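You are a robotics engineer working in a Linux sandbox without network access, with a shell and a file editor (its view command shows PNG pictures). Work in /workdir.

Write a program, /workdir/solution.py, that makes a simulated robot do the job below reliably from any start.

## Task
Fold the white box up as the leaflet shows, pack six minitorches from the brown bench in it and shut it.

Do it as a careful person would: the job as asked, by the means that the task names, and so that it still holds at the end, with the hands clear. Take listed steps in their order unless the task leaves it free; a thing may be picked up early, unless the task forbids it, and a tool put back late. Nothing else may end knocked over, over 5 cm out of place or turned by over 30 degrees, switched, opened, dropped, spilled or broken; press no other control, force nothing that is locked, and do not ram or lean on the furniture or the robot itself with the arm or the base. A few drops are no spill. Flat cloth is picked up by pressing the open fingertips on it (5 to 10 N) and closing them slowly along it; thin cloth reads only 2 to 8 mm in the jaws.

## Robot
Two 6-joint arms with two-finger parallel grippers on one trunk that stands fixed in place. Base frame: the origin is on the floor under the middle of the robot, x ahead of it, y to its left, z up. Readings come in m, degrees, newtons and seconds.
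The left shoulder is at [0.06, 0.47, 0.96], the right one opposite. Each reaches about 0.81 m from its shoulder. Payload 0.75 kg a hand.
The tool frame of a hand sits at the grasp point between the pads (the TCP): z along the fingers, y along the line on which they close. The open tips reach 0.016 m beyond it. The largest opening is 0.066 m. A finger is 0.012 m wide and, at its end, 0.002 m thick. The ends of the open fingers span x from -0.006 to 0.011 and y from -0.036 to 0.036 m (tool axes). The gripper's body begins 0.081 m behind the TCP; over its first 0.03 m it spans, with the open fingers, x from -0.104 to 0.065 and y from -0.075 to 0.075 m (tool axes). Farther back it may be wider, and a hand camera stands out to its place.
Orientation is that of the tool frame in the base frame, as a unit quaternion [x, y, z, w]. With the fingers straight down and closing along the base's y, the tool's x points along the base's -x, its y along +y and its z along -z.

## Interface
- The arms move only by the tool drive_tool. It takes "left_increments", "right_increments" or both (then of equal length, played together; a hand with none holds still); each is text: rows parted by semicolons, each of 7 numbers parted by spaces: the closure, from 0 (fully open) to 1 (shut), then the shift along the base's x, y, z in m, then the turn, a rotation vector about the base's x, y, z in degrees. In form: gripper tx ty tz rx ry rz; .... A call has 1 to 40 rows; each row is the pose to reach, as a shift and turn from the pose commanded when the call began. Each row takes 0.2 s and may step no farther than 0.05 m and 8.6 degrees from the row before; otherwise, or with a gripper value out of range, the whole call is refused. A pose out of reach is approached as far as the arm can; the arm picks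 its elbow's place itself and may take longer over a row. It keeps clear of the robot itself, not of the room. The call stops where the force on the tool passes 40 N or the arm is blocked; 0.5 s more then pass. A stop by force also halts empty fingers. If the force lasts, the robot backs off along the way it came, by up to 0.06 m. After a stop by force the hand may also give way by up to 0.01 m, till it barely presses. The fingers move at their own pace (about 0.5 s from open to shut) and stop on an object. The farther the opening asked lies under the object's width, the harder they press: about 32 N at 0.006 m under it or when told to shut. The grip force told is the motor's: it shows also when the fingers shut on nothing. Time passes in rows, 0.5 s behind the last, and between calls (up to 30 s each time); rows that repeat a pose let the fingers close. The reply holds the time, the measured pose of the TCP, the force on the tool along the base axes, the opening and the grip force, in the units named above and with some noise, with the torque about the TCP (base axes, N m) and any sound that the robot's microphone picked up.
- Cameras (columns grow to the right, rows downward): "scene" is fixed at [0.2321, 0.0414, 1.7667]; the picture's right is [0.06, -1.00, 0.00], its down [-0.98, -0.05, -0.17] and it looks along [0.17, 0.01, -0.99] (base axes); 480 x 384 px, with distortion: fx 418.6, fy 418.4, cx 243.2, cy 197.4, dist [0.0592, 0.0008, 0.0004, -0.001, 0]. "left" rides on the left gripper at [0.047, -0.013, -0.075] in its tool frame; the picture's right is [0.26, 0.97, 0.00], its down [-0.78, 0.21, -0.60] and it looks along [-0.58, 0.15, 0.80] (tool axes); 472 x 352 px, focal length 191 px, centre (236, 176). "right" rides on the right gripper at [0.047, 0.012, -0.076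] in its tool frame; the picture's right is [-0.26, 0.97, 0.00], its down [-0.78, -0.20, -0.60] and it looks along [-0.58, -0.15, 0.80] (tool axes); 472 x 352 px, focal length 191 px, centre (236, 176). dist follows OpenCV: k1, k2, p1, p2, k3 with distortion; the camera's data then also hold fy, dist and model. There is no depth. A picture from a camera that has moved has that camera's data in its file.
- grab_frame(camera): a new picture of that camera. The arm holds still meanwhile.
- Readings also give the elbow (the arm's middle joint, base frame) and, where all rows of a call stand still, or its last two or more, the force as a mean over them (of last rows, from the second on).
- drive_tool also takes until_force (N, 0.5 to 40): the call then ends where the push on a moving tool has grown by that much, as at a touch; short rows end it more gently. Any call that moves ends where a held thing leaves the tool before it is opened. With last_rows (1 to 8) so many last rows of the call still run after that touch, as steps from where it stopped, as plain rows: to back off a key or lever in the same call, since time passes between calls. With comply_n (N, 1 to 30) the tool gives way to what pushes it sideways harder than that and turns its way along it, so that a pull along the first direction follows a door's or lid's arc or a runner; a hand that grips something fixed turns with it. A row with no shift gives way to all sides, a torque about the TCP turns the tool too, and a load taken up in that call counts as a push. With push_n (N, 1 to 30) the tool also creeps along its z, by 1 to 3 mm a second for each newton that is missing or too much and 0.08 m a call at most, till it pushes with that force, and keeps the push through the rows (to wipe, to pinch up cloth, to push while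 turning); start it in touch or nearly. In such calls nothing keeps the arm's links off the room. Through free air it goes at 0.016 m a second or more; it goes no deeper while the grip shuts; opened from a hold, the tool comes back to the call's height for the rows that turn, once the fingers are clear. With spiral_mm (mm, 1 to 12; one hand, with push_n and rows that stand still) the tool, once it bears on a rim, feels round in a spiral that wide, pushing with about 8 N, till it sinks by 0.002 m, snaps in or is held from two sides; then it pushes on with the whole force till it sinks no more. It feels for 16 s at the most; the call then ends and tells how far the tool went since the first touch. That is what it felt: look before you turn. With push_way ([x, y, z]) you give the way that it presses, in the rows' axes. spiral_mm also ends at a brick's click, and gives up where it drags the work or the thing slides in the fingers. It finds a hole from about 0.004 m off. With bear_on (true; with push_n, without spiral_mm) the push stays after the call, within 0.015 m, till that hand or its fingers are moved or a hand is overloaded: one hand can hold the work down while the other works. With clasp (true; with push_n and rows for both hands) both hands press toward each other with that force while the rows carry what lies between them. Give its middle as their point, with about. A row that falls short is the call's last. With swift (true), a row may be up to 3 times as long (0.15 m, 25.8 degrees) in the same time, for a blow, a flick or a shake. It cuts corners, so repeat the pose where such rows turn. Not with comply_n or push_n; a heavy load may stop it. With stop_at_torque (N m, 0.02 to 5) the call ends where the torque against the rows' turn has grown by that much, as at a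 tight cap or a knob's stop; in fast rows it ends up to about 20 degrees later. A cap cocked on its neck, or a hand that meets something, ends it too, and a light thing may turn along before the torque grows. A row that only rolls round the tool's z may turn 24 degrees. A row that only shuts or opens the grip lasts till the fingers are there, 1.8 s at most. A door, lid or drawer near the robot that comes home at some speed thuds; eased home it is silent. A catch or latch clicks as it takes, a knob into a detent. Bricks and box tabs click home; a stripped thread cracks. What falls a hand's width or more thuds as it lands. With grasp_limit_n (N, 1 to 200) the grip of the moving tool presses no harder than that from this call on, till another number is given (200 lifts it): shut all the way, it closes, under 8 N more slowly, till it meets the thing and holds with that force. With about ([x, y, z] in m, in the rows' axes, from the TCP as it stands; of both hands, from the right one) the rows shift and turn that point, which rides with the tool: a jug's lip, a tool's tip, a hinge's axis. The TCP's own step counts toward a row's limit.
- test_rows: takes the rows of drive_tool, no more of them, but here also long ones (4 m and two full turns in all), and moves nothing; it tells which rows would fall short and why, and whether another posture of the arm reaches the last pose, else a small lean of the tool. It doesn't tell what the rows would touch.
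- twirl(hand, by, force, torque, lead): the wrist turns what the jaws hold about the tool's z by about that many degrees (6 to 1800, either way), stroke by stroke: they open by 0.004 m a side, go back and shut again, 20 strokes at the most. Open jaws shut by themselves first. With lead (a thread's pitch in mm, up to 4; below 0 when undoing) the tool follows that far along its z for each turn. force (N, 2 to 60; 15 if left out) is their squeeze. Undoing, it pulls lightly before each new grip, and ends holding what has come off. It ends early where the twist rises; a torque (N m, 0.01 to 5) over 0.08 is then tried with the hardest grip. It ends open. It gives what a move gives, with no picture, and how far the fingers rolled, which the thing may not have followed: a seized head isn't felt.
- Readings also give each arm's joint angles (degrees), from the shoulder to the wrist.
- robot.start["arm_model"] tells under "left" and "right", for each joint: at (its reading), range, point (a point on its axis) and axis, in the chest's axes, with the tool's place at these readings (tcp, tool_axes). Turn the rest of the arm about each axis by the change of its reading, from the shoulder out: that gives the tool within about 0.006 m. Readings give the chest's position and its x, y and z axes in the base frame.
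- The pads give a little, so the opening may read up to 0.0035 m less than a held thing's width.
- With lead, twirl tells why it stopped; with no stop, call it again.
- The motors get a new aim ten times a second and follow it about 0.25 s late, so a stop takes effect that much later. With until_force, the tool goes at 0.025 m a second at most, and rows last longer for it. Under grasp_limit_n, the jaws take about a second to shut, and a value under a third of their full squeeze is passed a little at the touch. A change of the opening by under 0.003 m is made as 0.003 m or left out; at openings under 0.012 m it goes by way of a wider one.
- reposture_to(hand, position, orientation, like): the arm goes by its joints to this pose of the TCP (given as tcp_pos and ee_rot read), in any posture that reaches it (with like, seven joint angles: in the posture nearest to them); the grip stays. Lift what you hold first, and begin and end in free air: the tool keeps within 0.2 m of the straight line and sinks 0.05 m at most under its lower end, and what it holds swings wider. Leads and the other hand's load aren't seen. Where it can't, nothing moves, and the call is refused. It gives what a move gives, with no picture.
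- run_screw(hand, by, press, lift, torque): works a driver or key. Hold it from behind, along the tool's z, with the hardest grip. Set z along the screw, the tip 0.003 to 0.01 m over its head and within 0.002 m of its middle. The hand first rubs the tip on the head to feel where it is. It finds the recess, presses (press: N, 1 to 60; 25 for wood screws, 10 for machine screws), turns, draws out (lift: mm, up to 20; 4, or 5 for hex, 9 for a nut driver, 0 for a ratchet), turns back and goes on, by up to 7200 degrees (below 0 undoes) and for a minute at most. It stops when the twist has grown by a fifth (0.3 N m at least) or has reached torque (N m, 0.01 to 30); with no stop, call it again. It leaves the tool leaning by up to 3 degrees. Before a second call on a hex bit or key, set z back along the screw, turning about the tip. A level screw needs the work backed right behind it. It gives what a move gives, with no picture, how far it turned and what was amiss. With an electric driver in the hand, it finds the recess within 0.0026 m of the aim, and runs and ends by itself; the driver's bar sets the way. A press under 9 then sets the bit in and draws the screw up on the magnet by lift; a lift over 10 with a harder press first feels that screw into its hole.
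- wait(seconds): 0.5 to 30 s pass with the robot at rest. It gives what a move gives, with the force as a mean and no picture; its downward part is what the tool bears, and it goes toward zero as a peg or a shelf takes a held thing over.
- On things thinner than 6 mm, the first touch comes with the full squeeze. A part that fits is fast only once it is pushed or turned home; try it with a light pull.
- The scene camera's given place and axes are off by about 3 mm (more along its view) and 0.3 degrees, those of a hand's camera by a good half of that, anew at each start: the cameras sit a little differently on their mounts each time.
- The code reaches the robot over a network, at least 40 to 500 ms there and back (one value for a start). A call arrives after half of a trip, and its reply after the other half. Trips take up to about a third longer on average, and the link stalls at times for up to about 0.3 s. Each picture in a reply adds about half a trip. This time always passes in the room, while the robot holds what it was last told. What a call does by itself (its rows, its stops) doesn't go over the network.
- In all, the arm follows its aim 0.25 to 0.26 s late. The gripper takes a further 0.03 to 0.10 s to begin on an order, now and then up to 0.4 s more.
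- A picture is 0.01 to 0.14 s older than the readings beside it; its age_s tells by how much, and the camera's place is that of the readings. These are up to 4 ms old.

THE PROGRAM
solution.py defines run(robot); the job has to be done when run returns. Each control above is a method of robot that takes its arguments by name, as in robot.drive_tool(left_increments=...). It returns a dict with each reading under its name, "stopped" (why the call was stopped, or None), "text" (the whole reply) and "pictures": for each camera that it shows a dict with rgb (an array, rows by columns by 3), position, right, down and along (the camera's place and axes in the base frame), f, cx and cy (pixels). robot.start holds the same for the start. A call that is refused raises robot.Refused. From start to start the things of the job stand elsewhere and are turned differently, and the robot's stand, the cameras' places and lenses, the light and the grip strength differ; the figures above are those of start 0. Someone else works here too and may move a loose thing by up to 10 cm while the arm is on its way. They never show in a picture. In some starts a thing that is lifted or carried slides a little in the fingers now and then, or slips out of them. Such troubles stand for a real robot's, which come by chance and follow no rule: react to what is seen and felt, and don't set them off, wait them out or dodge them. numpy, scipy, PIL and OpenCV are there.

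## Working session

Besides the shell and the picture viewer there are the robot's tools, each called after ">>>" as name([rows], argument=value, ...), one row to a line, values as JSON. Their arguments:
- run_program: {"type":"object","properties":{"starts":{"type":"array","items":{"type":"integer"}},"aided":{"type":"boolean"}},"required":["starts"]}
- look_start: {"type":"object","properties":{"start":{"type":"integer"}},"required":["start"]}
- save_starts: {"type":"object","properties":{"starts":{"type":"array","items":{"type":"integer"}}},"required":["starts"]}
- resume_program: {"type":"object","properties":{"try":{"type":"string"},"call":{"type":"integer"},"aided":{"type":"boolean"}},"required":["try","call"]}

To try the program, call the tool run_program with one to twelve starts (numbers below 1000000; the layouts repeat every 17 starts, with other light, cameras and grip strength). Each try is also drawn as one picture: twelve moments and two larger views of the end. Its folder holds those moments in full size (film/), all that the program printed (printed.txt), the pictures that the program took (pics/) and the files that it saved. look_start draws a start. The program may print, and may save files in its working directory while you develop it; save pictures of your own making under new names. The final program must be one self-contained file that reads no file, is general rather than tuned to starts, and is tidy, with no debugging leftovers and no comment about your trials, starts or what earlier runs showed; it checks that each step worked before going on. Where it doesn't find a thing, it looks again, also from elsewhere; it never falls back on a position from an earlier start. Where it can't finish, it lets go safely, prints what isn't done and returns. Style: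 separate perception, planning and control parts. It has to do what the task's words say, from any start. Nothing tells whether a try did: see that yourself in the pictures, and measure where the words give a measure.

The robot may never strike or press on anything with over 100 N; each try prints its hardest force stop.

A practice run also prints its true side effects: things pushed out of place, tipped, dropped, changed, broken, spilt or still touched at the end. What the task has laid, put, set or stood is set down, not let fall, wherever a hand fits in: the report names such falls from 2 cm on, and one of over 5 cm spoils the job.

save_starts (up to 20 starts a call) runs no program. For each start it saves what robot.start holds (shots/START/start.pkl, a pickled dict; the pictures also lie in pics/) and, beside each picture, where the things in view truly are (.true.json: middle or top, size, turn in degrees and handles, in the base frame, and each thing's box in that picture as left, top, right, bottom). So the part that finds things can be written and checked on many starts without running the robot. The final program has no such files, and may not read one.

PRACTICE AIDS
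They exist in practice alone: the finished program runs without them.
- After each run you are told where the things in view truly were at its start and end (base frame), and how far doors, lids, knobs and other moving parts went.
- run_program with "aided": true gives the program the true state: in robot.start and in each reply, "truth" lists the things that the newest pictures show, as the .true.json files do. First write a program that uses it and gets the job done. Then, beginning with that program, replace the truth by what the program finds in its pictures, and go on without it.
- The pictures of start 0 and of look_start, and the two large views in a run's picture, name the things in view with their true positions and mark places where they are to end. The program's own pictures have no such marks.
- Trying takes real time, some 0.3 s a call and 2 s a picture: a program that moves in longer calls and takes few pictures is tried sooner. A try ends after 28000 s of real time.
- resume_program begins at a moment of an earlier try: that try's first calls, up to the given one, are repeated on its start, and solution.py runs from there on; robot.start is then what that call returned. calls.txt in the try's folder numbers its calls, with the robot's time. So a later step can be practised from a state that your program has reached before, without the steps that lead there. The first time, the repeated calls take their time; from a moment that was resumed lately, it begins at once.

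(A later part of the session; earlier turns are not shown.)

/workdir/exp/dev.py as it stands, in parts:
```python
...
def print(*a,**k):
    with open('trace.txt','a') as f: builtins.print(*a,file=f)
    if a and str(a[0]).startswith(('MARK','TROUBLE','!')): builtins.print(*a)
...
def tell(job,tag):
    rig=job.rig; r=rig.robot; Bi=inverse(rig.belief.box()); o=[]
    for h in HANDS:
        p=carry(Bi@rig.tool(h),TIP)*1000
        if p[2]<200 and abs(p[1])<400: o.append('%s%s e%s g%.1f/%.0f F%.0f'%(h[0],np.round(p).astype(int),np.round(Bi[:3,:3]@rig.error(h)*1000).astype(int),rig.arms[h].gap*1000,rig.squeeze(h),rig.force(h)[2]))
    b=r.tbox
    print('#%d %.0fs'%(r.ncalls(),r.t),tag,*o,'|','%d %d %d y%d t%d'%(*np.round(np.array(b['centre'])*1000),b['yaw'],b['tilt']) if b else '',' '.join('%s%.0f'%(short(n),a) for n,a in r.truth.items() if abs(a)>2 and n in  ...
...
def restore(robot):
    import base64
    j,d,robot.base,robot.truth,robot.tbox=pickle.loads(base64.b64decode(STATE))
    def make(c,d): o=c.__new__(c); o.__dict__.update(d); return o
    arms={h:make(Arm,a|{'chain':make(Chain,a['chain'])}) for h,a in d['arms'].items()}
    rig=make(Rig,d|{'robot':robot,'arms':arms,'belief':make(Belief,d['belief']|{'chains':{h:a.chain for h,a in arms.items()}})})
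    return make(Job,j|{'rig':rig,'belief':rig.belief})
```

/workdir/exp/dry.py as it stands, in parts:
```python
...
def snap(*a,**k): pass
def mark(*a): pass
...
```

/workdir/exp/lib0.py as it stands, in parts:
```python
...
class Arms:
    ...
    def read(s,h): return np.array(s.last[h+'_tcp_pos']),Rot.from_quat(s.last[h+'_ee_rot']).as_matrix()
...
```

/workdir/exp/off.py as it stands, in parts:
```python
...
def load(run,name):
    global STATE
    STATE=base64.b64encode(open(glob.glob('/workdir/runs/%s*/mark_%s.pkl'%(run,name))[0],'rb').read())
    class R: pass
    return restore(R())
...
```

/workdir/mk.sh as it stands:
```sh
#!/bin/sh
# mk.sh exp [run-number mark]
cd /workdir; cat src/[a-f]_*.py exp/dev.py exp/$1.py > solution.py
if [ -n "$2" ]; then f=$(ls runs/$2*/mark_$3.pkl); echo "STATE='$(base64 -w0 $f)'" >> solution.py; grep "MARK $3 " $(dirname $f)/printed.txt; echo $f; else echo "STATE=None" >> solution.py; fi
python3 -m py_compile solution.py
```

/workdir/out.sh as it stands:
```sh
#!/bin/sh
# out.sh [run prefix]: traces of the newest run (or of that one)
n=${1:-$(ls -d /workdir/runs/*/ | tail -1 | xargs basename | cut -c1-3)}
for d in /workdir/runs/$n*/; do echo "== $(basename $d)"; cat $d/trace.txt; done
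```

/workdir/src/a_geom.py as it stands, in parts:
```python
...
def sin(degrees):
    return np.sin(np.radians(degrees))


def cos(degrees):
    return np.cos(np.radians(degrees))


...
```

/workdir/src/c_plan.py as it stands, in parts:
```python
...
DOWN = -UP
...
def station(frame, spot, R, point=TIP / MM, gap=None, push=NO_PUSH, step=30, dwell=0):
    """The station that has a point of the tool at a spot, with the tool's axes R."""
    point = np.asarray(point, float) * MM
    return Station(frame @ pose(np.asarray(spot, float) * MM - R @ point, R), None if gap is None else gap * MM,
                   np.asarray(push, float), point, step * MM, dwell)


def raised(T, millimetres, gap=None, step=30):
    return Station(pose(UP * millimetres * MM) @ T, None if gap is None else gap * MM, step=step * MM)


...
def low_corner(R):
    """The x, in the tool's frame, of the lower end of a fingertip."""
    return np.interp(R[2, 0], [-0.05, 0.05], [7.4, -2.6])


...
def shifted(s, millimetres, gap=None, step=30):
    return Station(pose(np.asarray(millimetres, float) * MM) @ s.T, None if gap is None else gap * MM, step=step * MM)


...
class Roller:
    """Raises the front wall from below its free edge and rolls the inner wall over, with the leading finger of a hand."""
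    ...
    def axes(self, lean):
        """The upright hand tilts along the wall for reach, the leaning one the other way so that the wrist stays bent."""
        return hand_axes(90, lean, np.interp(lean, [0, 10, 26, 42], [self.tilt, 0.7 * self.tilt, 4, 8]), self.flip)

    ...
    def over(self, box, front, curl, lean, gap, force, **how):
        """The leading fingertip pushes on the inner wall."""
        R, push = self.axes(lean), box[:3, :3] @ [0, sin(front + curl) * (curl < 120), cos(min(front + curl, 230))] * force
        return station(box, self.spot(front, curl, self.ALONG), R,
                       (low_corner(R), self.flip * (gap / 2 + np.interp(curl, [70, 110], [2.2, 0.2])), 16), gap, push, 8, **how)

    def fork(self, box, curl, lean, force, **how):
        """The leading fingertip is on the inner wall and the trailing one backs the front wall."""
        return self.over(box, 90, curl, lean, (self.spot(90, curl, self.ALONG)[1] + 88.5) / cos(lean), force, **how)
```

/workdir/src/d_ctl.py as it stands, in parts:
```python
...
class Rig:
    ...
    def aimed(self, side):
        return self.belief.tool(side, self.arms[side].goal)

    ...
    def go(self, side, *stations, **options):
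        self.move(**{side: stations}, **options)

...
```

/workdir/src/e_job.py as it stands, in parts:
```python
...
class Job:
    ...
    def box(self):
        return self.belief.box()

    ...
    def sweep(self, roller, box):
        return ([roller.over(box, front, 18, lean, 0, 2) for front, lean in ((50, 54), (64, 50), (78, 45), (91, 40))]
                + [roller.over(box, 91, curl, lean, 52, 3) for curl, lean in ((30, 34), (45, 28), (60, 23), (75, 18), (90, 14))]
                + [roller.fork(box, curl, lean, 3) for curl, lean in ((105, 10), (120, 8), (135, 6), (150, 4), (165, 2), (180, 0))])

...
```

>>> resume_program(try="030_start0", call=92, aided=true)

```text
start 0: the program ran to its end; ended at 302 s after 21 calls; force stops 1, the hardest at 40 N; side effects: sample box inner is still touched; sample box right side is still touched; picture: runs/033_start0/film.png
truly, at the start (base frame, m): white box middle [0.453, 0.084, 0.741], turned 4.0 degrees; minitorch middle [0.413, -0.22, 0.749], turned 10.0 degrees; white box inside top [0.453, 0.086, 0.743], turned 4.0 degrees; minitorch middle [0.619, -0.194, 0.749], turned 16.0 degrees; minitorch middle [0.356, -0.164, 0.749], turned -7.0 degrees; minitorch middle [0.314, -0.24, 0.749], turned 4.0 degrees; minitorch middle [0.605, -0.136, 0.749], turned -3.0 degrees; minitorch middle [0.457, -0.165, 0.749], turned -4.0 degrees; white box left side middle [0.328, 0.075, 0.741], turned to 0.0 degrees (shut 90.0, open 0.0); white box left back ear middle [0.32, 0.184, 0.741], turned to 0.0 degrees (shut 90.0, open 0.0); white box left front ear middle [0.336, -0.038, 0.741], turned to -0.0 degrees (shut 90.0, open 0.0); white box back wall middle [0.445, 0.194, 0.741], turned to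 -0.0 degrees (shut 90.0, open 0.0); white box front wall middle [0.462, -0.026, 0.741], turned to -0.0 degrees (shut 90.0, open 0.0); white box left lid wing middle [0.321, 0.294, 0.741], turned to 0.0 degrees (shut 90.0, open 0.0); white box wall top middle [0.464, -0.054, 0.741], turned to -0.0 degrees (shut 90.0, open 0.0); white box inner wall middle [0.466, -0.081, 0.741], turned to -0.0 degrees (shut 90.0, open 0.0)
truly, at the end (base frame, m): white box middle [0.35, 0.154, 0.741], turned -1.0 degrees; minitorch middle [0.413, -0.22, 0.749], turned 10.0 degrees; white box inside top [0.35, 0.156, 0.743], turned -1.0 degrees; minitorch middle [0.619, -0.194, 0.749], turned 16.0 degrees; minitorch middle [0.356, -0.164, 0.749], turned -7.0 degrees; minitorch middle [0.314, -0.24, 0.749], turned 4.0 degrees; minitorch middle [0.605, -0.136, 0.749], turned -3.0 degrees; minitorch middle [0.457, -0.165, 0.749], turned -4.0 degrees; white box right side middle [0.452, 0.153, 0.766], turned to 90.4 degrees (shut 90.0, open 0.0); white box wall top middle [0.349, 0.072, 0.79], turned to 79.4 degrees (shut 90.0, open 0.0); white box inner wall middle [0.35, 0.099, 0.793], turned to 3.6 degrees (shut 90.0, open 0.0); white box right back ear middle [0.426, 0.242, 0.765], turned to 77.5 degrees (shut 90.0, open 0.0); white box right front ear middle [0.422, 0.077, 0.765], turned to 102.8 degrees (shut 90.0, open 0.0); white box front wall middle [0.349, 0.068, 0.766], turned to 91.0 degrees (shut 90.0, open 0.0); white box left front ear middle [0.269, 0.089, 0.768], turned to 126.2 degrees (shut 90.0, open 0.0); white box back wall middle [0.352, 0.265, 0.742], turned to 0.1 degrees (shut 90.0, open 0.0)
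truly, parts that move: white box left side turns from 90 (shut) to 0 (open) degrees: 0 at the start, 0 to 91.7 on the way, 83.4 at the end; white box left back ear turns from 90 (shut) to 0 (open) degrees: 0 at the start, 0 to 77.2 on the way, 77.1 at the end; white box left front ear turns from 90 (shut) to 0 (open) degrees: -0 at the start, -0 to 141.2 on the way, 126.2 at the end; white box back wall turns from 90 (shut) to 0 (open) degrees: -0 at the start, -0.1 to 6.2 on the way, 0.1 at the end; white box front wall turns from 90 (shut) to 0 (open) degrees: -0 at the start, -0 to 91.5 on the way, 91 at the end; white box left lid wing turns from 90 (shut) to 0 (open) degrees: 0 at the start, 0 to 0 on the way, 0 at the end; white box wall top turns from 90 (shut) to 0 (open) degrees: -0 at the start, -0.2 to 81.2 on the way, 79.4 at the end; white box inner wall turns from 90 (shut) to 0 (open) degrees: -0 at the start, -0 to 12.7 on the way, 3.6 at the end
MARK raised 98
TROUBLE a move was cut short (stopped in row 1 (right hand): the force on the tool passed its limit at 40 N (the readings are from after the stop); the commanded pose is now the measured one)
```

```bash
cd /workdir && ./out.sh
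```

```text
== 033_start0
  see scene 0.87 [383.8 221.5] -0.1 NS67(4) NFE78(4) NBE78(4) FS72(1) FFE79(4) FBE80(3)
#94 274s gripped l[103  36  16] e[1 1 2] g2.0/24 F-0 r[  22 -205   78] e[0 0 1] g0.0/25 F-5 | 385 220 742 y0 t0 NFE77 FS90 FBE78 FFE78
#95 276s lifted l[82 34 88] e[ 0 -1 -1] g2.0/25 F-4 r[  21 -206   23] e[-1 -1  1] g0.0/25 F5 | 376 219 782 y1 t19 NBE77 NFE77 FS92 FBE78 FFE78
#96 278s under l[82 34 90] e[ 1 -1  1] g2.2/25 F-2 r[  15 -180   44] e[ 0 -2 -1] g0.0/25 F-10 | 376 218 783 y1 t19 NBE77 NFE77 front5 ridge3 inner3 FS91 FBE78 FFE78
#97 282s dragged l[ 69 -31  21] e[7 5 4] g2.2/26 F6 r[  -8 -224   56] e[-1  0  0] g0.0/25 F-8 | 350 154 751 y-1 t6 NFE77 back6 front20 ridge10 inner9 FS89 FBE78 FFE79
#98 283s raised l[101  35  15] e[5 2 1] g2.2/25 F18 r[  26 -155   57] e[-1  0  1] g0.0/25 F-8 | 350 153 741 y-1 t0 NFE77 front35 ridge9 inner8 FS90 FBE78 FFE86
[350.1 152.3  -0.2]
MARK raised 98
#99 285s sweep l[101  35  15] e[5 2 1] g2.0/25 F17 r[  27 -138   71] e[-3 -2 -2] g0.0/25 F-8 | 349 153 741 y-1 t0 NFE77 front49 ridge8 inner7 FS90 FBE78 FFE87
#100 286s sweep l[101  35  15] e[5 2 1] g2.0/25 F18 r[  29 -120   82] e[-1 -2 -1] g0.0/25 F2 | 349 153 741 y-1 t0 NFE77 front64 ridge8 inner6 FS90 FBE78 FFE88
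#101 287s sweep l[101  35  15] e[5 2 1] g2.0/25 F17 r[ 30 -98  88] e[ 0 -1  0] g0.0/25 F3 | 349 153 741 y-1 t0 NFE84 front79 ridge7 inner6 FS90 FBE78 FFE89
#102 289s sweep l[101  35  15] e[5 2 1] g2.0/25 F17 r[ 30 -80  87] e[ 0 -3 -1] g0.0/25 F3 | 349 153 741 y-1 t0 NFE94 front91 ridge9 inner7 FS91 FBE78 FFE90
#103 290s sweep l[101  35  15] e[5 2 1] g2.0/25 F18 r[ 30 -91  71] e[0 0 1] g52.4/0 F6 | 349 153 741 y-1 t0 NFE98 front91 ridge19 inner13 FS90 FBE78 FFE91
#104 292s sweep l[101  35  15] e[5 2 1] g2.0/25 F17 r[ 30 -86  67] e[ 0 -3  1] g52.1/0 F5 | 349 153 741 y-1 t0 NFE103 front91 ridge32 inner13 FS91 FBE78 FFE92
#105 293s sweep l[101  35  15] e[5 2 1] g2.0/25 F17 r[ 30 -79  60] e[-6 -1 -1] g52.1/0 F5 | 349 153 741 y-1 t0 NS67 NFE115 front91 ridge51 inner13 FS91 FBE78 FFE93
#106 294s sweep l[101  35  15] e[5 2 1] g2.0/25 F16 r[ 33 -74  56] e[-7  1  2] g52.1/0 F7 | 349 153 741 y-1 t0 NS73 NFE125 front91 ridge63 inner12 FS90 FBE78 FFE105
#107 295s sweep l[101  35  15] e[5 2 1] g2.0/25 F16 r[ 34 -71  54] e[-5  2  7] g51.8/0 F10 | 349 153 741 y-1 t0 NS79 NFE131 front92 ridge70 inner12 FS90 FBE78 FFE113
#108 296s sweep l[101  35  15] e[5 2 1] g2.0/25 F17 r[ 35 -66  52] e[-5  3 11] g42.3/0 F13 | 349 153 741 y-1 t0 NS86 NFE138 front91 ridge77 inner12 FS90 FBE78 FFE113
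#109 297s sweep l[101  35  15] e[5 2 1] g2.0/25 F17 r[ 35 -65  50] e[-5  5 17] g41.7/8 F16 | 349 153 741 y-1 t0 NS90 NFE140 front91 ridge80 inner12 FS90 FBE78 FFE113
#110 298s sweep l[101  36  15] e[5 3 1] g2.0/25 F17 r[ 35 -66  50] e[-4  7 23] g39.2/19 F20 | 349 153 741 y-1 t0 NS92 NFE141 front91 ridge81 inner12 FS90 FBE78 FFE113
#111 300s sweep l[102  36  15] e[5 3 1] g2.0/25 F17 r[ 35 -65  51] e[-4 10 28] g38.9/31 F22 | 349 153 741 y-1 t0 NS92 NFE141 front91 ridge81 inner12 FS90 FBE78 FFE113
#112 301s sweep l[102  36  15] e[5 3 1] g2.0/25 F16 r[ 35 -66  52] e[-4 14 32] g37.8/28 F23 | 349 153 741 y-1 t0 NS92 NFE141 front91 ridge81 inner12 FS90 FBE78 FFE113
   #113 SAYS ['stopped in row 1 (right hand): the force on the tool passed its limit at 40 N (the readings are from after the']
TROUBLE a move was cut short (stopped in row 1 (right hand): the force on the tool passed its limit at 40 N (the readings are from after the stop); the commanded pose is now the measured one)
```

```bash
cd /workdir && cat > /tmp/t.py <<'E'
import pickle
L=[l for l in pickle.load(open('/workdir/runs/033_start0/log.pkl','rb')) if l[0]!='note']
for k in (105,106,110):
    r=L[k-92][2]; print(k)
    for t in r['truth']:
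        if 'box' in t['name'] and any(w in t['name'] for w in('front','top','inner','right side')): print('  ',{a:b for a,b in t.items() if a!='box'})
E
python3 /tmp/t.py | cut -c1-420
```

```text
105
   {'name': 'white box right side', 'centre': [0.45, 0.151, 0.766], 'moves': 'turns', 'axis': [-0.02, -1.0, 0.0], 'pivot': [0.451, 0.151, 0.741], 'now': 90.6, 'shut_open': [90.0, 0.0]}
   {'name': 'white box wall top', 'centre': [0.348, 0.07, 0.792], 'moves': 'turns', 'axis': [-1.0, 0.02, 0.0], 'pivot': [0.348, 0.067, 0.79], 'now': 50.7, 'shut_open': [90.0, 0.0]}
   {'name': 'white box inner wall', 'centre': [0.348, 0.093, 0.804], 'handles': [[0.348, 0.108, 0.811]], 'moves': 'turns', 'axis': [-1.0, 0.02, 0.0], 'pivot': [0.348, 0.072, 0.794], 'now': 12.7, 'shut_open': [90.0, 0.0]}
   {'name': 'white box front wall', 'centre': [0.348, 0.067, 0.766], 'moves': 'turns', 'axis': [-1.0, 0.02, 0.0], 'pivot': [0.348, 0.066, 0.742], 'now': 90.7, 'shut_open': [90.0, 0.0]}
   {'name': 'white box right front ear', 'centre': [0.42, 0.07, 0.765], 'handles': [[0.397, 0.071, 0.761]], 'moves': 'turns', 'axis': [0.01, 0.0, -1.0], 'pivot': [0.449, 0.068, 0.766], 'now': 92.9, 'shut_open': [90.0, 0.0]}
   {'name': 'white box left front ear', 'centre': [0.261, 0.083, 0.774], 'handles': [[0.284, 0.093, 0.773]], 'moves': 'turns', 'axis': [-0.39, 0.01, 0.92], 'pivot': [0.236, 0.072, 0.764], 'now': 114.7, 'shut_open': [90.0, 0.0]}
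106
   {'name': 'white box right side', 'centre': [0.451, 0.151, 0.766], 'moves': 'turns', 'axis': [-0.02, -1.0, 0.0], 'pivot': [0.451, 0.151, 0.741], 'now': 90.4, 'shut_open': [90.0, 0.0]}
   {'name': 'white box wall top', 'centre': [0.348, 0.07, 0.791], 'moves': 'turns', 'axis': [-1.0, 0.02, 0.0], 'pivot': [0.348, 0.067, 0.79], 'now': 62.9, 'shut_open': [90.0, 0.0]}
   {'name': 'white box inner wall', 'centre': [0.348, 0.096, 0.798], 'handles': [[0.348, 0.112, 0.802]], 'moves': 'turns', 'axis': [-1.0, 0.02, 0.0], 'pivot': [0.348, 0.073, 0.792], 'now': 12.2, 'shut_open': [90.0, 0.0]}
   {'name': 'white box front wall', 'centre': [0.348, 0.067, 0.766], 'moves': 'turns', 'axis': [-1.0, 0.02, 0.0], 'pivot': [0.348, 0.066, 0.742], 'now': 91.2, 'shut_open': [90.0, 0.0]}
   {'name': 'white box right front ear', 'centre': [0.421, 0.076, 0.765], 'handles': [[0.399, 0.082, 0.761]], 'moves': 'turns', 'axis': [0.01, 0.0, -1.0], 'pivot': [0.449, 0.068, 0.766], 'now': 105.2, 'shut_open': [90.0, 0.0]}
   {'name': 'white box left front ear', 'centre': [0.263, 0.088, 0.772], 'handles': [[0.284, 0.1, 0.768]], 'moves': 'turns', 'axis': [-0.29, 0.01, 0.96], 'pivot': [0.239, 0.072, 0.765], 'now': 124.6, 'shut_open': [90.0, 0.0]}
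110
   {'name': 'white box wall top', 'centre': [0.348, 0.071, 0.79], 'moves': 'turns', 'axis': [-1.0, 0.02, 0.0], 'pivot': [0.348, 0.068, 0.789], 'now': 81.1, 'shut_open': [90.0, 0.0]}
   {'name': 'white box inner wall', 'centre': [0.348, 0.098, 0.788], 'handles': [[0.349, 0.114, 0.787]], 'moves': 'turns', 'axis': [-1.0, 0.02, 0.0], 'pivot': [0.348, 0.074, 0.79], 'now': 12.1, 'shut_open': [90.0, 0.0]}
   {'name': 'white box right side', 'centre': [0.451, 0.151, 0.766], 'moves': 'turns', 'axis': [-0.02, -1.0, 0.0], 'pivot': [0.451, 0.151, 0.741], 'now': 90.3, 'shut_open': [90.0, 0.0]}
   {'name': 'white box front wall', 'centre': [0.348, 0.067, 0.766], 'moves': 'turns', 'axis': [-1.0, 0.02, 0.0], 'pivot': [0.348, 0.066, 0.742], 'now': 91.4, 'shut_open': [90.0, 0.0]}
   {'name': 'white box right front ear', 'centre': [0.423, 0.08, 0.765], 'handles': [[0.402, 0.09, 0.761]], 'moves': 'turns', 'axis': [0.01, 0.0, -1.0], 'pivot': [0.449, 0.068, 0.766], 'now': 113.4, 'shut_open': [90.0, 0.0]}
   {'name': 'white box left front ear', 'centre': [0.266, 0.094, 0.765], 'handles': [[0.28, 0.112, 0.755]], 'moves': 'turns', 'axis': [0.03, 0.0, 1.0], 'pivot': [0.247, 0.072, 0.766], 'now': 141.2, 'shut_open': [90.0, 0.0]}
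```

View /workdir/runs/033_start0/film.png

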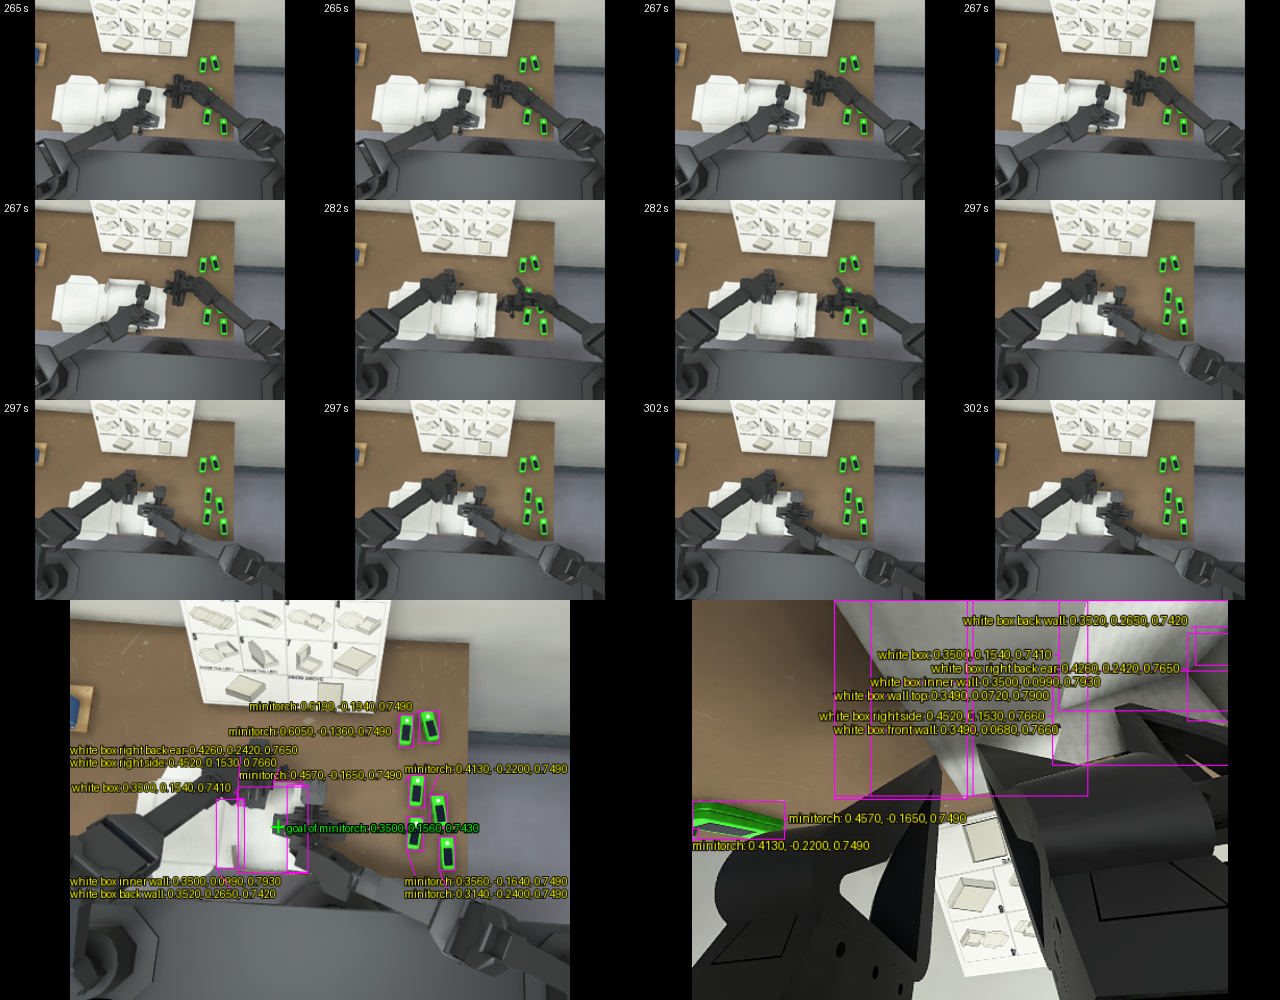

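```bash
cd /workdir && cat > exp/e15.py <<'E'
def main(robot):
    job=restore(robot); rig=job.rig; R=Roller(**job.roller); box=job.box()
    rig.go('right',*job.sweep(R,box)[:9]); job.tell('c90')
    for k in range(4):
        for c,f in ((100,4),(86,2)):
            rig.go('right',R.over(box,91,c,12,52,f)); job.tell('c%d'%c)
    for k in range(3):
        rig.go('right',*[R.over(box,91,c,12,52,f) for c,f in ((104,4),(104,4),(92,3),(92,3))*3]); job.tell('dither')
    for c,f in ((104,4),(110,5),(115,6)):
        rig.go('right',R.over(box,91,c,12,48,f)); job.tell('c%d'%c)
E
./mk.sh e15 033_start0 raised
```

```text
MARK raised 98
runs/033_start0/mark_raised.pkl
```

>>> resume_program(try="033_start0", call=98, aided=true)

```text
start 0: the program ran to its end; ended at 310 s after 15 calls; force stops 0; side effects: sample box inner is still touched; sample box right side is still touched; picture: runs/034_start0/film.png
truly, at the start (base frame, m): white box middle [0.453, 0.084, 0.741], turned 4.0 degrees; minitorch middle [0.413, -0.22, 0.749], turned 10.0 degrees; white box inside top [0.453, 0.086, 0.743], turned 4.0 degrees; minitorch middle [0.619, -0.194, 0.749], turned 16.0 degrees; minitorch middle [0.356, -0.164, 0.749], turned -7.0 degrees; minitorch middle [0.314, -0.24, 0.749], turned 4.0 degrees; minitorch middle [0.605, -0.136, 0.749], turned -3.0 degrees; minitorch middle [0.457, -0.165, 0.749], turned -4.0 degrees; white box left side middle [0.328, 0.075, 0.741], turned to 0.0 degrees (shut 90.0, open 0.0); white box left back ear middle [0.32, 0.184, 0.741], turned to 0.0 degrees (shut 90.0, open 0.0); white box left front ear middle [0.336, -0.038, 0.741], turned to -0.0 degrees (shut 90.0, open 0.0); white box back wall middle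 [0.445, 0.194, 0.741], turned to -0.0 degrees (shut 90.0, open 0.0); white box front wall middle [0.462, -0.026, 0.741], turned to -0.0 degrees (shut 90.0, open 0.0); white box left lid wing middle [0.321, 0.294, 0.741], turned to 0.0 degrees (shut 90.0, open 0.0); white box wall top middle [0.464, -0.054, 0.741], turned to -0.0 degrees (shut 90.0, open 0.0); white box inner wall middle [0.466, -0.081, 0.741], turned to -0.0 degrees (shut 90.0, open 0.0)
truly, at the end (base frame, m): white box middle [0.349, 0.152, 0.741], turned -1.0 degrees; minitorch middle [0.413, -0.22, 0.749], turned 10.0 degrees; white box inside top [0.349, 0.154, 0.743], turned -1.0 degrees; minitorch middle [0.619, -0.194, 0.749], turned 16.0 degrees; minitorch middle [0.356, -0.164, 0.749], turned -7.0 degrees; minitorch middle [0.314, -0.24, 0.749], turned 4.0 degrees; minitorch middle [0.605, -0.136, 0.749], turned -3.0 degrees; minitorch middle [0.457, -0.165, 0.749], turned -4.0 degrees; white box right front ear middle [0.42, 0.068, 0.765], turned to 89.5 degrees (shut 90.0, open 0.0); white box wall top middle [0.348, 0.067, 0.79], turned to 91.5 degrees (shut 90.0, open 0.0); white box right side middle [0.45, 0.151, 0.766], turned to 90.8 degrees (shut 90.0, open 0.0); white box front wall middle [0.348, 0.064, 0.766], turned to 87.4 degrees (shut 90.0, open 0.0); white box inner wall middle [0.348, 0.088, 0.775], turned to 40.7 degrees (shut 90.0, open 0.0); white box right back ear middle [0.425, 0.24, 0.765], turned to 77.5 degrees (shut 90.0, open 0.0); white box left front ear middle [0.276, 0.07, 0.766], turned to 89.5 degrees (shut 90.0, open 0.0); white box back wall middle [0.351, 0.263, 0.741], turned to 0.1 degrees (shut 90.0, open 0.0)
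truly, parts that move: white box left side turns from 90 (shut) to 0 (open) degrees: 0 at the start, 0 to 91.6 on the way, 89.8 at the end; white box left back ear turns from 90 (shut) to 0 (open) degrees: 0 at the start, 0 to 77.2 on the way, 77.2 at the end; white box left front ear turns from 90 (shut) to 0 (open) degrees: -0 at the start, -0 to 139.1 on the way, 89.5 at the end; white box back wall turns from 90 (shut) to 0 (open) degrees: -0 at the start, -0.1 to 6.2 on the way, 0.1 at the end; white box front wall turns from 90 (shut) to 0 (open) degrees: -0 at the start, -0 to 91.5 on the way, 87.4 at the end; white box left lid wing turns from 90 (shut) to 0 (open) degrees: 0 at the start, 0 to 0 on the way, 0 at the end; white box wall top turns from 90 (shut) to 0 (open) degrees: -0 at the start, -0.2 to 93.1 on the way, 91.5 at the end; white box inner wall turns from 90 (shut) to 0 (open) degrees: -0 at the start, -0 to 40.7 on the way, 40.7 at the end
```

```bash
cd /workdir && ./out.sh | sed 's/ l\[[^]]*\] e\[[^]]*\] g[^ ]* F[^ ]*//'
```

```text
== 034_start0
#99 289s c90 r[ 35 -69  54] e[-4  3  7] g51.8/0 F10 | 349 153 741 y-1 t0 NS79 NFE132 front92 ridge70 inner12 FS90 FBE78 FFE112
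#100 290s c100 r[ 36 -69  48] e[-4  4  8] g52.1/0 F11 | 349 153 741 y-1 t0 NS89 NFE139 front91 ridge79 inner12 FS90 FBE78 FFE112
#101 291s c86 r[ 36 -69  54] e[-4  3  4] g52.1/0 F-2 | 349 153 741 y-1 t0 NS82 NFE126 front90 ridge75 inner9 FS91 FBE78 FFE90
#102 292s c100 r[ 36 -69  46] e[-4  3  5] g52.9/2 F12 | 349 153 741 y-1 t0 NS92 NFE131 front90 ridge84 inner11 FS91 FBE78 FFE90
#103 294s c86 r[ 37 -69  56] e[-3  4  6] g52.1/0 F-2 | 349 153 741 y-1 t0 NS83 NFE118 front90 ridge74 inner8 FS91 FBE78 FFE90
#104 294s c100 r[ 37 -69  46] e[-3  3  5] g52.9/2 F10 | 349 153 741 y-1 t0 NS91 NFE119 front89 ridge86 inner10 FS91 FBE78 FFE90
#105 296s c86 r[ 37 -72  53] e[-3  1  3] g52.4/0 F-3 | 349 153 741 y-1 t0 NS86 NFE110 front86 ridge82 inner8 FS91 FBE78 FFE89
#106 297s c100 r[ 37 -72  44] e[-3  1  4] g52.9/2 F9 | 349 152 741 y-1 t0 NS92 NFE110 front87 ridge90 inner10 FS91 FBE78 FFE90
#107 298s c86 r[ 37 -73  53] e[-3  0  3] g52.1/0 F-4 | 349 152 741 y-1 t0 NS87 NFE104 front85 ridge84 inner8 FS91 FBE78 FFE89
#108 301s dither r[ 37 -72  46] e[-2  0  0] g52.4/0 F-2 | 349 152 741 y-1 t0 NS90 NFE96 front85 ridge92 inner8 FS91 FBE78 FFE89
#109 304s dither r[ 37 -74  46] e[-3 -1  0] g52.4/1 F-4 | 349 152 741 y-1 t0 NS89 NFE89 front85 ridge93 inner9 FS91 FBE78 FFE89
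#110 307s dither r[ 36 -73  46] e[-4 -1  0] g52.4/0 F-4 | 349 152 741 y-1 t0 NS89 NFE89 front85 ridge91 inner10 FS91 FBE78 FFE89
#111 309s c104 r[ 37 -71  38] e[-3  0 -1] g48.4/1 F7 | 349 152 741 y-1 t0 NS90 NFE89 front86 ridge93 inner19 FS91 FBE78 FFE89
#112 310s c110 r[ 37 -72  32] e[-3 -1 -3] g48.7/1 F8 | 349 152 741 y-1 t0 NS90 NFE89 front86 ridge91 inner30 FS91 FBE78 FFE90
#113 310s c115 r[ 37 -76  26] e[-3 -4 -7] g48.7/2 F6 | 349 152 741 y-1 t0 NS90 NFE89 front87 ridge91 inner41 FS91 FBE78 FFE90
```

```bash
cd /workdir && cat > exp/e15.py <<'E'
def main(robot):
    job=restore(robot); rig=job.rig; R=Roller(**job.roller); box=job.box()
    rig.go('right',*job.sweep(R,box)[:9]); job.tell('c90')
    for k in range(3):
        rig.go('right',*[R.over(box,91,c,12,50,f,dwell=1) for c,f in ((100,4),(85,2))*3]); job.tell('dither')
    for c,l in ((105,10),(120,8),(135,6),(150,4),(165,2),(175,0)):
        rig.go('right',R.fork(box,c,l,2)); job.tell('c%d'%c)
    s=R.fork(box,180,0,0); s.gap=0; s.dwell=3
    rig.go('right',s); job.tell('pinch'); snap(rig,'right')
    rig.go('right',shifted(s,[0,0,0],30),shifted(s,[0,0,70],30)); job.tell('off')
    g=rig.aimed('left'); rig.go('left',raised(g,0,0),raised(g,0,30),raised(g,80,30)); job.tell('free'); mark(job,'rolled'); snap(rig,'scene')
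E
./mk.sh e15 033_start0 raised
```

```text
MARK raised 98
runs/033_start0/mark_raised.pkl
```

>>> resume_program(try="033_start0", call=98, aided=true)

```text
start 0: the program ran to its end; ended at 318 s after 15 calls; force stops 0; side effects: none; picture: runs/035_start0/film.png
truly, at the start (base frame, m): white box middle [0.453, 0.084, 0.741], turned 4.0 degrees; minitorch middle [0.413, -0.22, 0.749], turned 10.0 degrees; white box inside top [0.453, 0.086, 0.743], turned 4.0 degrees; minitorch middle [0.619, -0.194, 0.749], turned 16.0 degrees; minitorch middle [0.356, -0.164, 0.749], turned -7.0 degrees; minitorch middle [0.314, -0.24, 0.749], turned 4.0 degrees; minitorch middle [0.605, -0.136, 0.749], turned -3.0 degrees; minitorch middle [0.457, -0.165, 0.749], turned -4.0 degrees; white box left side middle [0.328, 0.075, 0.741], turned to 0.0 degrees (shut 90.0, open 0.0); white box left back ear middle [0.32, 0.184, 0.741], turned to 0.0 degrees (shut 90.0, open 0.0); white box left front ear middle [0.336, -0.038, 0.741], turned to -0.0 degrees (shut 90.0, open 0.0); white box back wall middle [0.445, 0.194, 0.741], turned to -0.0 degrees (shut 90.0, open 0.0); white box front wall middle [0.462, -0.026, 0.741], turned to -0.0 degrees (shut 90.0, open 0.0); white box left lid wing middle [0.321, 0.294, 0.741], turned to 0.0 degrees (shut 90.0, open 0.0); white box wall top middle [0.464, -0.054, 0.741], turned to -0.0 degrees (shut 90.0, open 0.0); white box inner wall middle [0.466, -0.081, 0.741], turned to -0.0 degrees (shut 90.0, open 0.0)
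truly, at the end (base frame, m): white box middle [0.343, 0.152, 0.742], turned -1.0 degrees; minitorch middle [0.413, -0.22, 0.749], turned 10.0 degrees; white box inside top [0.343, 0.153, 0.743], turned -1.0 degrees; minitorch middle [0.619, -0.194, 0.749], turned 16.0 degrees; minitorch middle [0.356, -0.164, 0.749], turned -7.0 degrees; minitorch middle [0.314, -0.24, 0.749], turned 4.0 degrees; minitorch middle [0.605, -0.136, 0.749], turned -3.0 degrees; minitorch middle [0.457, -0.165, 0.749], turned -4.0 degrees; white box inner wall middle [0.341, 0.055, 0.801], turned to 31.6 degrees (shut 90.0, open 0.0); white box wall top middle [0.341, 0.036, 0.782], turned to 57.0 degrees (shut 90.0, open 0.0); white box right front ear middle [0.425, 0.061, 0.774], turned to 77.6 degrees (shut 90.0, open 0.0); white box right back ear middle [0.429, 0.24, 0.773], turned to 77.5 degrees (shut 90.0, open 0.0); white box front wall middle [0.341, 0.05, 0.76], turned to 51.0 degrees (shut 90.0, open 0.0); white box right side middle [0.453, 0.15, 0.764], turned to 69.0 degrees (shut 90.0, open 0.0); white box back wall middle [0.344, 0.262, 0.741], turned to -0.0 degrees (shut 90.0, open 0.0); white box left side middle [0.231, 0.153, 0.764], turned to 65.8 degrees (shut 90.0, open 0.0)
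truly, parts that move: white box left side turns from 90 (shut) to 0 (open) degrees: 0 at the start, 0 to 65.8 on the way, 65.8 at the end; white box left back ear turns from 90 (shut) to 0 (open) degrees: 0 at the start, 0 to 0 on the way, 0 at the end; white box left front ear turns from 90 (shut) to 0 (open) degrees: -0 at the start, -0 to 131.8 on the way, 78.1 at the end; white box back wall turns from 90 (shut) to 0 (open) degrees: -0 at the start, -0 to 0.2 on the way, -0 at the end; white box front wall turns from 90 (shut) to 0 (open) degrees: -0 at the start, -0 to 91.5 on the way, 51 at the end; white box left lid wing turns from 90 (shut) to 0 (open) degrees: 0 at the start, 0 to 0 on the way, 0 at the end; white box wall top turns from 90 (shut) to 0 (open) degrees: -0 at the start, -0 to 98.7 on the way, 57 at the end; white box inner wall turns from 90 (shut) to 0 (open) degrees: -0 at the start, -0 to 59.8 on the way, 31.6 at the end
MARK rolled 112
```

```bash
cd /workdir && ./out.sh | sed 's/ l\[[^]]*\] e\[[^]]*\] g[^ ]* F[^ ]*//'
```

```text
== 035_start0
#99 289s c90 r[ 35 -69  54] e[-4  3  7] g51.8/0 F10 | 349 153 741 y-1 t0 NFE132 front92 ridge70 inner12 FS90 FBE78 FFE112
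#100 293s dither r[ 37 -69  56] e[-3  3  5] g49.0/0 F-2 | 349 153 741 y-1 t0 NFE110 front88 ridge77 inner8 FS91 FBE78 FFE90
#101 298s dither r[ 37 -71  52] e[-2  1  1] g49.0/0 F-3 | 349 152 741 y-1 t0 NFE91 front84 ridge86 inner8 FS91 FBE78 FFE89
#102 302s dither r[ 38 -71  52] e[-2  1  1] g49.0/0 F-3 | 349 152 741 y-1 t0 NFE90 front84 ridge86 inner8 FS91 FBE78 FFE89
#103 303s c105 r[ 39 -69  43] e[ 0 -1  3] g42.0/1 F6 | 349 152 741 y-1 t0 NFE94 front89 ridge94 inner10 FS91 FBE78 FFE90
#104 305s c120 r[ 40 -69  39] e[0 1 6] g39.2/1 F8 | 349 152 741 y-1 t0 NFE93 front89 ridge98 inner14 FS91 FBE78 FFE90
#105 306s c135 r[ 39 -70  38] e[ 0  2 11] g35.0/5 F11 | 349 152 741 y-1 t0 NFE93 front90 ridge98 inner20 FS91 FBE78 FFE90
#106 307s c150 r[ 40 -73  36] e[ 0  2 13] g27.4/6 F12 | 349 152 741 y-1 t0 NFE92 front90 ridge99 inner33 FS91 FBE78 FFE90
#107 308s c165 r[ 41 -77  33] e[ 1  2 14] g18.8/10 F11 | 349 153 741 y-1 t0 NFE91 front90 ridge99 inner54 FS91 FBE78 FFE90
#108 310s c175 r[ 41 -78  33] e[ 1  4 14] g17.1/19 F10 | 349 153 741 y-1 t0 NFE90 front90 ridge98 inner58 FS91 FBE78 FFE90
#109 311s pinch r[ 41 -78  33] e[ 1  5 15] g16.8/32 F-0 | 349 153 741 y-1 t0 NFE90 front90 ridge98 inner60 FS91 FBE78 FFE90
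#111 315s off r[ 37 -84  88] e[-2  0 -1] g30.2/0 F-6 | 349 152 741 y-1 t0 NFE78 front51 ridge57 inner32 FS91 FBE78 FFE88
#112 317s free r[ 37 -83  90] e[-2  0  1] g30.2/0 F-6 | 343 152 742 y-1 t0 NFE78 front51 ridge57 inner32 FS69 FBE78 FFE78
MARK rolled 112
```

```bash
cd /workdir && python3 - <<'E'
p='src/c_plan.py'; s=open(p).read()
s=s[:s.index('    def fork')]+'''    def fork(self, box, height, gap, back=-88.0, lean=0.0, force=0.0, **how):
        """The fingers stand astride the rolled wall, the trailing one at its back."""
        R = self.axes(lean)
        return station(box, (self.across, back, height), R, (low_corner(R), -self.flip * gap / 2, 16), gap, DOWN * force, 8, **how)
'''
open(p,'w').write(s)
p='src/e_job.py'; s=open(p).read()
s=s.replace('''(90, 14))]
                + [roller.fork(box, curl, lean, 3) for curl, lean in ((105, 10), (120, 8), (135, 6), (150, 4), (165, 2), (180, 0))])''','''(90, 14))])''')
open(p,'w').write(s)
E
cat > exp/e15.py <<'E'
def main(robot):
    job=restore(robot); rig=job.rig; R=Roller(**job.roller); box=job.box()
    rig.go('right',*job.sweep(R,box)[:9]); job.tell('c90')
    rig.go('right',*[R.over(box,91,c,12,50,f,dwell=1) for c,f in ((100,4),(85,2))*8]); job.tell('dither'); mark(job,'dithered')
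    for h,g,b,l,f in ((36,46,-94,8,3),(24,43,-93,4,4),(14,42,-92,2,3),(6,42,-91,0,2),(6,32,-89,0,0),(6,22,-88,0,0),(6,14,-88,0,0)):
        rig.go('right',R.fork(box,h,g,b,l,f)); job.tell('h%d g%d'%(h,g))
    s=R.fork(box,6,9); s.gap=0; s.dwell=3
    rig.go('right',s); job.tell('pinch'); snap(rig,'right')
    rig.go('right',shifted(s,[0,0,0],30),shifted(s,[0,0,70],30)); job.tell('off')
    g=rig.aimed('left'); rig.go('left',raised(g,0,0),raised(g,0,30),raised(g,80,30)); job.tell('free'); mark(job,'rolled'); snap(rig,'scene')
E
./mk.sh e15 033_start0 raised
```

```text
MARK raised 98
runs/033_start0/mark_raised.pkl
```

>>> resume_program(try="033_start0", call=98, aided=true)

```text
start 0: the program ran to its end; ended at 304 s after 6 calls; force stops 0; side effects: sample box inner is still touched; sample box right side is still touched; picture: runs/036_start0/film.png
truly, at the start (base frame, m): white box middle [0.453, 0.084, 0.741], turned 4.0 degrees; minitorch middle [0.413, -0.22, 0.749], turned 10.0 degrees; white box inside top [0.453, 0.086, 0.743], turned 4.0 degrees; minitorch middle [0.619, -0.194, 0.749], turned 16.0 degrees; minitorch middle [0.356, -0.164, 0.749], turned -7.0 degrees; minitorch middle [0.314, -0.24, 0.749], turned 4.0 degrees; minitorch middle [0.605, -0.136, 0.749], turned -3.0 degrees; minitorch middle [0.457, -0.165, 0.749], turned -4.0 degrees; white box left side middle [0.328, 0.075, 0.741], turned to 0.0 degrees (shut 90.0, open 0.0); white box left back ear middle [0.32, 0.184, 0.741], turned to 0.0 degrees (shut 90.0, open 0.0); white box left front ear middle [0.336, -0.038, 0.741], turned to -0.0 degrees (shut 90.0, open 0.0); white box back wall middle [0.445, 0.194, 0.741], turned to -0.0 degrees (shut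 90.0, open 0.0); white box front wall middle [0.462, -0.026, 0.741], turned to -0.0 degrees (shut 90.0, open 0.0); white box left lid wing middle [0.321, 0.294, 0.741], turned to 0.0 degrees (shut 90.0, open 0.0); white box wall top middle [0.464, -0.054, 0.741], turned to -0.0 degrees (shut 90.0, open 0.0); white box inner wall middle [0.466, -0.081, 0.741], turned to -0.0 degrees (shut 90.0, open 0.0)
truly, at the end (base frame, m): white box middle [0.349, 0.152, 0.741], turned -1.0 degrees; minitorch middle [0.413, -0.22, 0.749], turned 10.0 degrees; white box inside top [0.349, 0.154, 0.743], turned -1.0 degrees; minitorch middle [0.619, -0.194, 0.749], turned 16.0 degrees; minitorch middle [0.356, -0.164, 0.749], turned -7.0 degrees; minitorch middle [0.314, -0.24, 0.749], turned 4.0 degrees; minitorch middle [0.605, -0.136, 0.749], turned -3.0 degrees; minitorch middle [0.457, -0.165, 0.749], turned -4.0 degrees; white box inner wall middle [0.348, 0.087, 0.772], turned to 42.1 degrees (shut 90.0, open 0.0); white box front wall middle [0.348, 0.065, 0.766], turned to 88.1 degrees (shut 90.0, open 0.0); white box right side middle [0.45, 0.151, 0.766], turned to 90.8 degrees (shut 90.0, open 0.0); white box wall top middle [0.348, 0.068, 0.789], turned to 96.8 degrees (shut 90.0, open 0.0); white box right back ear middle [0.425, 0.24, 0.765], turned to 77.5 degrees (shut 90.0, open 0.0); white box back wall middle [0.351, 0.263, 0.741], turned to 0.2 degrees (shut 90.0, open 0.0); white box left side middle [0.248, 0.154, 0.766], turned to 90.0 degrees (shut 90.0, open 0.0); white box right lid wing middle [0.468, 0.37, 0.742], turned to 0.4 degrees (shut 90.0, open 0.0)
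truly, parts that move: white box left side turns from 90 (shut) to 0 (open) degrees: 0 at the start, 0 to 90 on the way, 90 at the end; white box left back ear turns from 90 (shut) to 0 (open) degrees: 0 at the start, 0 to 0 on the way, 0 at the end; white box left front ear turns from 90 (shut) to 0 (open) degrees: -0 at the start, -0 to 131.8 on the way, 89.7 at the end; white box back wall turns from 90 (shut) to 0 (open) degrees: -0 at the start, -0 to 0.2 on the way, 0.2 at the end; white box front wall turns from 90 (shut) to 0 (open) degrees: -0 at the start, -0 to 91.5 on the way, 88.1 at the end; white box left lid wing turns from 90 (shut) to 0 (open) degrees: 0 at the start, 0 to 0 on the way, 0 at the end; white box wall top turns from 90 (shut) to 0 (open) degrees: -0 at the start, -0 to 96.9 on the way, 96.8 at the end; white box inner wall turns from 90 (shut) to 0 (open) degrees: -0 at the start, -0 to 42.1 on the way, 42.1 at the end
MARK dithered 101
TROUBLE the right hand cannot reach [0.4 0.1 0.8]
```

```bash
cd /workdir && ./out.sh | sed 's/ l\[[^]]*\] e\[[^]]*\] g[^ ]* F[^ ]*//'
```

```text
== 036_start0
#99 289s c90 r[ 35 -69  54] e[-4  3  7] g51.8/0 F10 | 349 153 741 y-1 t0 NFE132 front92 ridge70 inner12 FS90 FBE78 FFE112
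#101 300s dither r[ 38 -72  54] e[-2  0  3] g49.0/0 F-4 | 349 152 741 y-1 t0 NFE90 front83 ridge83 inner10 FS91 FBE78 FFE89
MARK dithered 101
#102 302s h36 g46 r[ 38 -70  45] e[-1  1  4] g46.2/0 F6 | 349 152 741 y-1 t0 NFE89 front84 ridge93 inner14 FS91 FBE78 FFE89
#103 303s h24 g43 r[ 38 -72  27] e[-1  0 -1] g43.4/1 F6 | 349 152 741 y-1 t0 NFE90 front88 ridge94 inner39 FS91 FBE78 FFE90
#104 304s h14 g42 r[ 37 -70  19] e[-2  1  2] g43.7/2 F5 | 349 152 741 y-1 t0 NFE90 front88 ridge97 inner42 FS91 FBE78 FFE90
TROUBLE the right hand cannot reach [0.4 0.1 0.8]
```

```bash
cd /workdir && cat > /tmp/t.py <<'E'
import json,glob,numpy as np
for s in range(17):
    f=sorted(glob.glob('/workdir/shots/%d/**/*scene*.true.json'%s,recursive=True))
    T=json.load(open(f[0])); T=T if isinstance(T,list) else T.get('things',T)
    t=[x for x in T if x['name']=='minitorch']
    if s==0: print(t[0]); print([x['name'] for x in T])
    o=[]
    for x in sorted(t,key=lambda x:-x['centre'][1]):
        c=x['centre']; a=np.radians(x['yaw']); o.append('(%d,%d^%d)'%(c[0]*1000,c[1]*1000,c[1]*1000+37*abs(np.sin(a))+15*np.cos(a)))
    print(s,len(t),*o)
E
python3 /tmp/t.py
```

```text
{'name': 'minitorch', 'centre': [0.413, -0.22, 0.749], 'size': [0.074, 0.03, 0.019], 'yaw': 10.0, 'tilt': 0, 'foot_top_z': [0.74, 0.759], 'box': [345, 187, 362, 218]}
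['white box', 'minitorch', 'white box inside', 'minitorch', 'minitorch', 'minitorch', 'minitorch', 'minitorch', 'white box left side', 'white box left back ear', 'white box left front ear', 'white box back wall', 'white box front wall', 'white box left lid wing', 'white box wall top', 'white box inner wall']
0 6 (605,-136^-119) (356,-164^-144) (457,-165^-147) (619,-194^-169) (413,-220^-198) (314,-240^-222)
1 6 (554,-138^-122) (461,-165^-147) (326,-166^-151) (464,-225^-209) (570,-227^-210) (328,-228^-209)
2 6 (450,-45^-27) (360,-59^-43) (548,-69^-50) (311,-116^-91) (416,-129^-106) (606,-141^-113)
3 6 (308,18^39) (586,16^43) (451,-39^-22) (349,-66^-33) (593,-92^-70) (435,-143^-116)
4 6 (409,-98^-78) (314,-108^-92) (648,-129^-101) (398,-164^-141) (497,-165^-145) (405,-231^-213)
5 6 (541,3^19) (373,-78^-56) (535,-83^-51) (641,-84^-53) (382,-160^-136) (493,-170^-153)
6 6 (607,-85^-66) (467,-99^-80) (306,-113^-93) (567,-158^-133) (346,-174^-148) (457,-189^-171)
7 6 (563,-14^2) (319,-21^-4) (436,-62^-45) (567,-70^-51) (350,-117^-96) (468,-150^-134)
8 6 (589,-129^-112) (467,-144^-116) (323,-162^-141) (605,-206^-177) (315,-227^-210) (439,-246^-221)
9 6 (290,-18^4) (530,-27^4) (414,-83^-59) (303,-121^-99) (515,-169^-152) (407,-172^-144)
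10 6 (319,-52^-34) (415,-60^-44) (563,-66^-46) (456,-120^-98) (594,-131^-104) (325,-145^-121)
11 6 (347,-81^-57) (458,-99^-79) (612,-125^-101) (420,-189^-173) (326,-194^-168) (539,-238^-212)
12 6 (582,-98^-76) (461,-193^-175) (359,-198^-180) (334,-263^-236) (624,-267^-240) (431,-276^-255)
13 6 (490,-68^-52) (317,-107^-77) (545,-153^-130) (448,-165^-139) (354,-184^-159) (544,-228^-198)
14 6 (312,-119^-88) (454,-142^-114) (597,-170^-154) (318,-213^-196) (423,-244^-220) (571,-249^-229)
15 6 (318,-129^-107) (599,-152^-126) (449,-163^-148) (348,-237^-210) (454,-239^-212) (593,-246^-222)
16 6 (319,-118^-97) (555,-134^-119) (450,-134^-112) (324,-195^-175) (628,-206^-191) (469,-214^-197)
```

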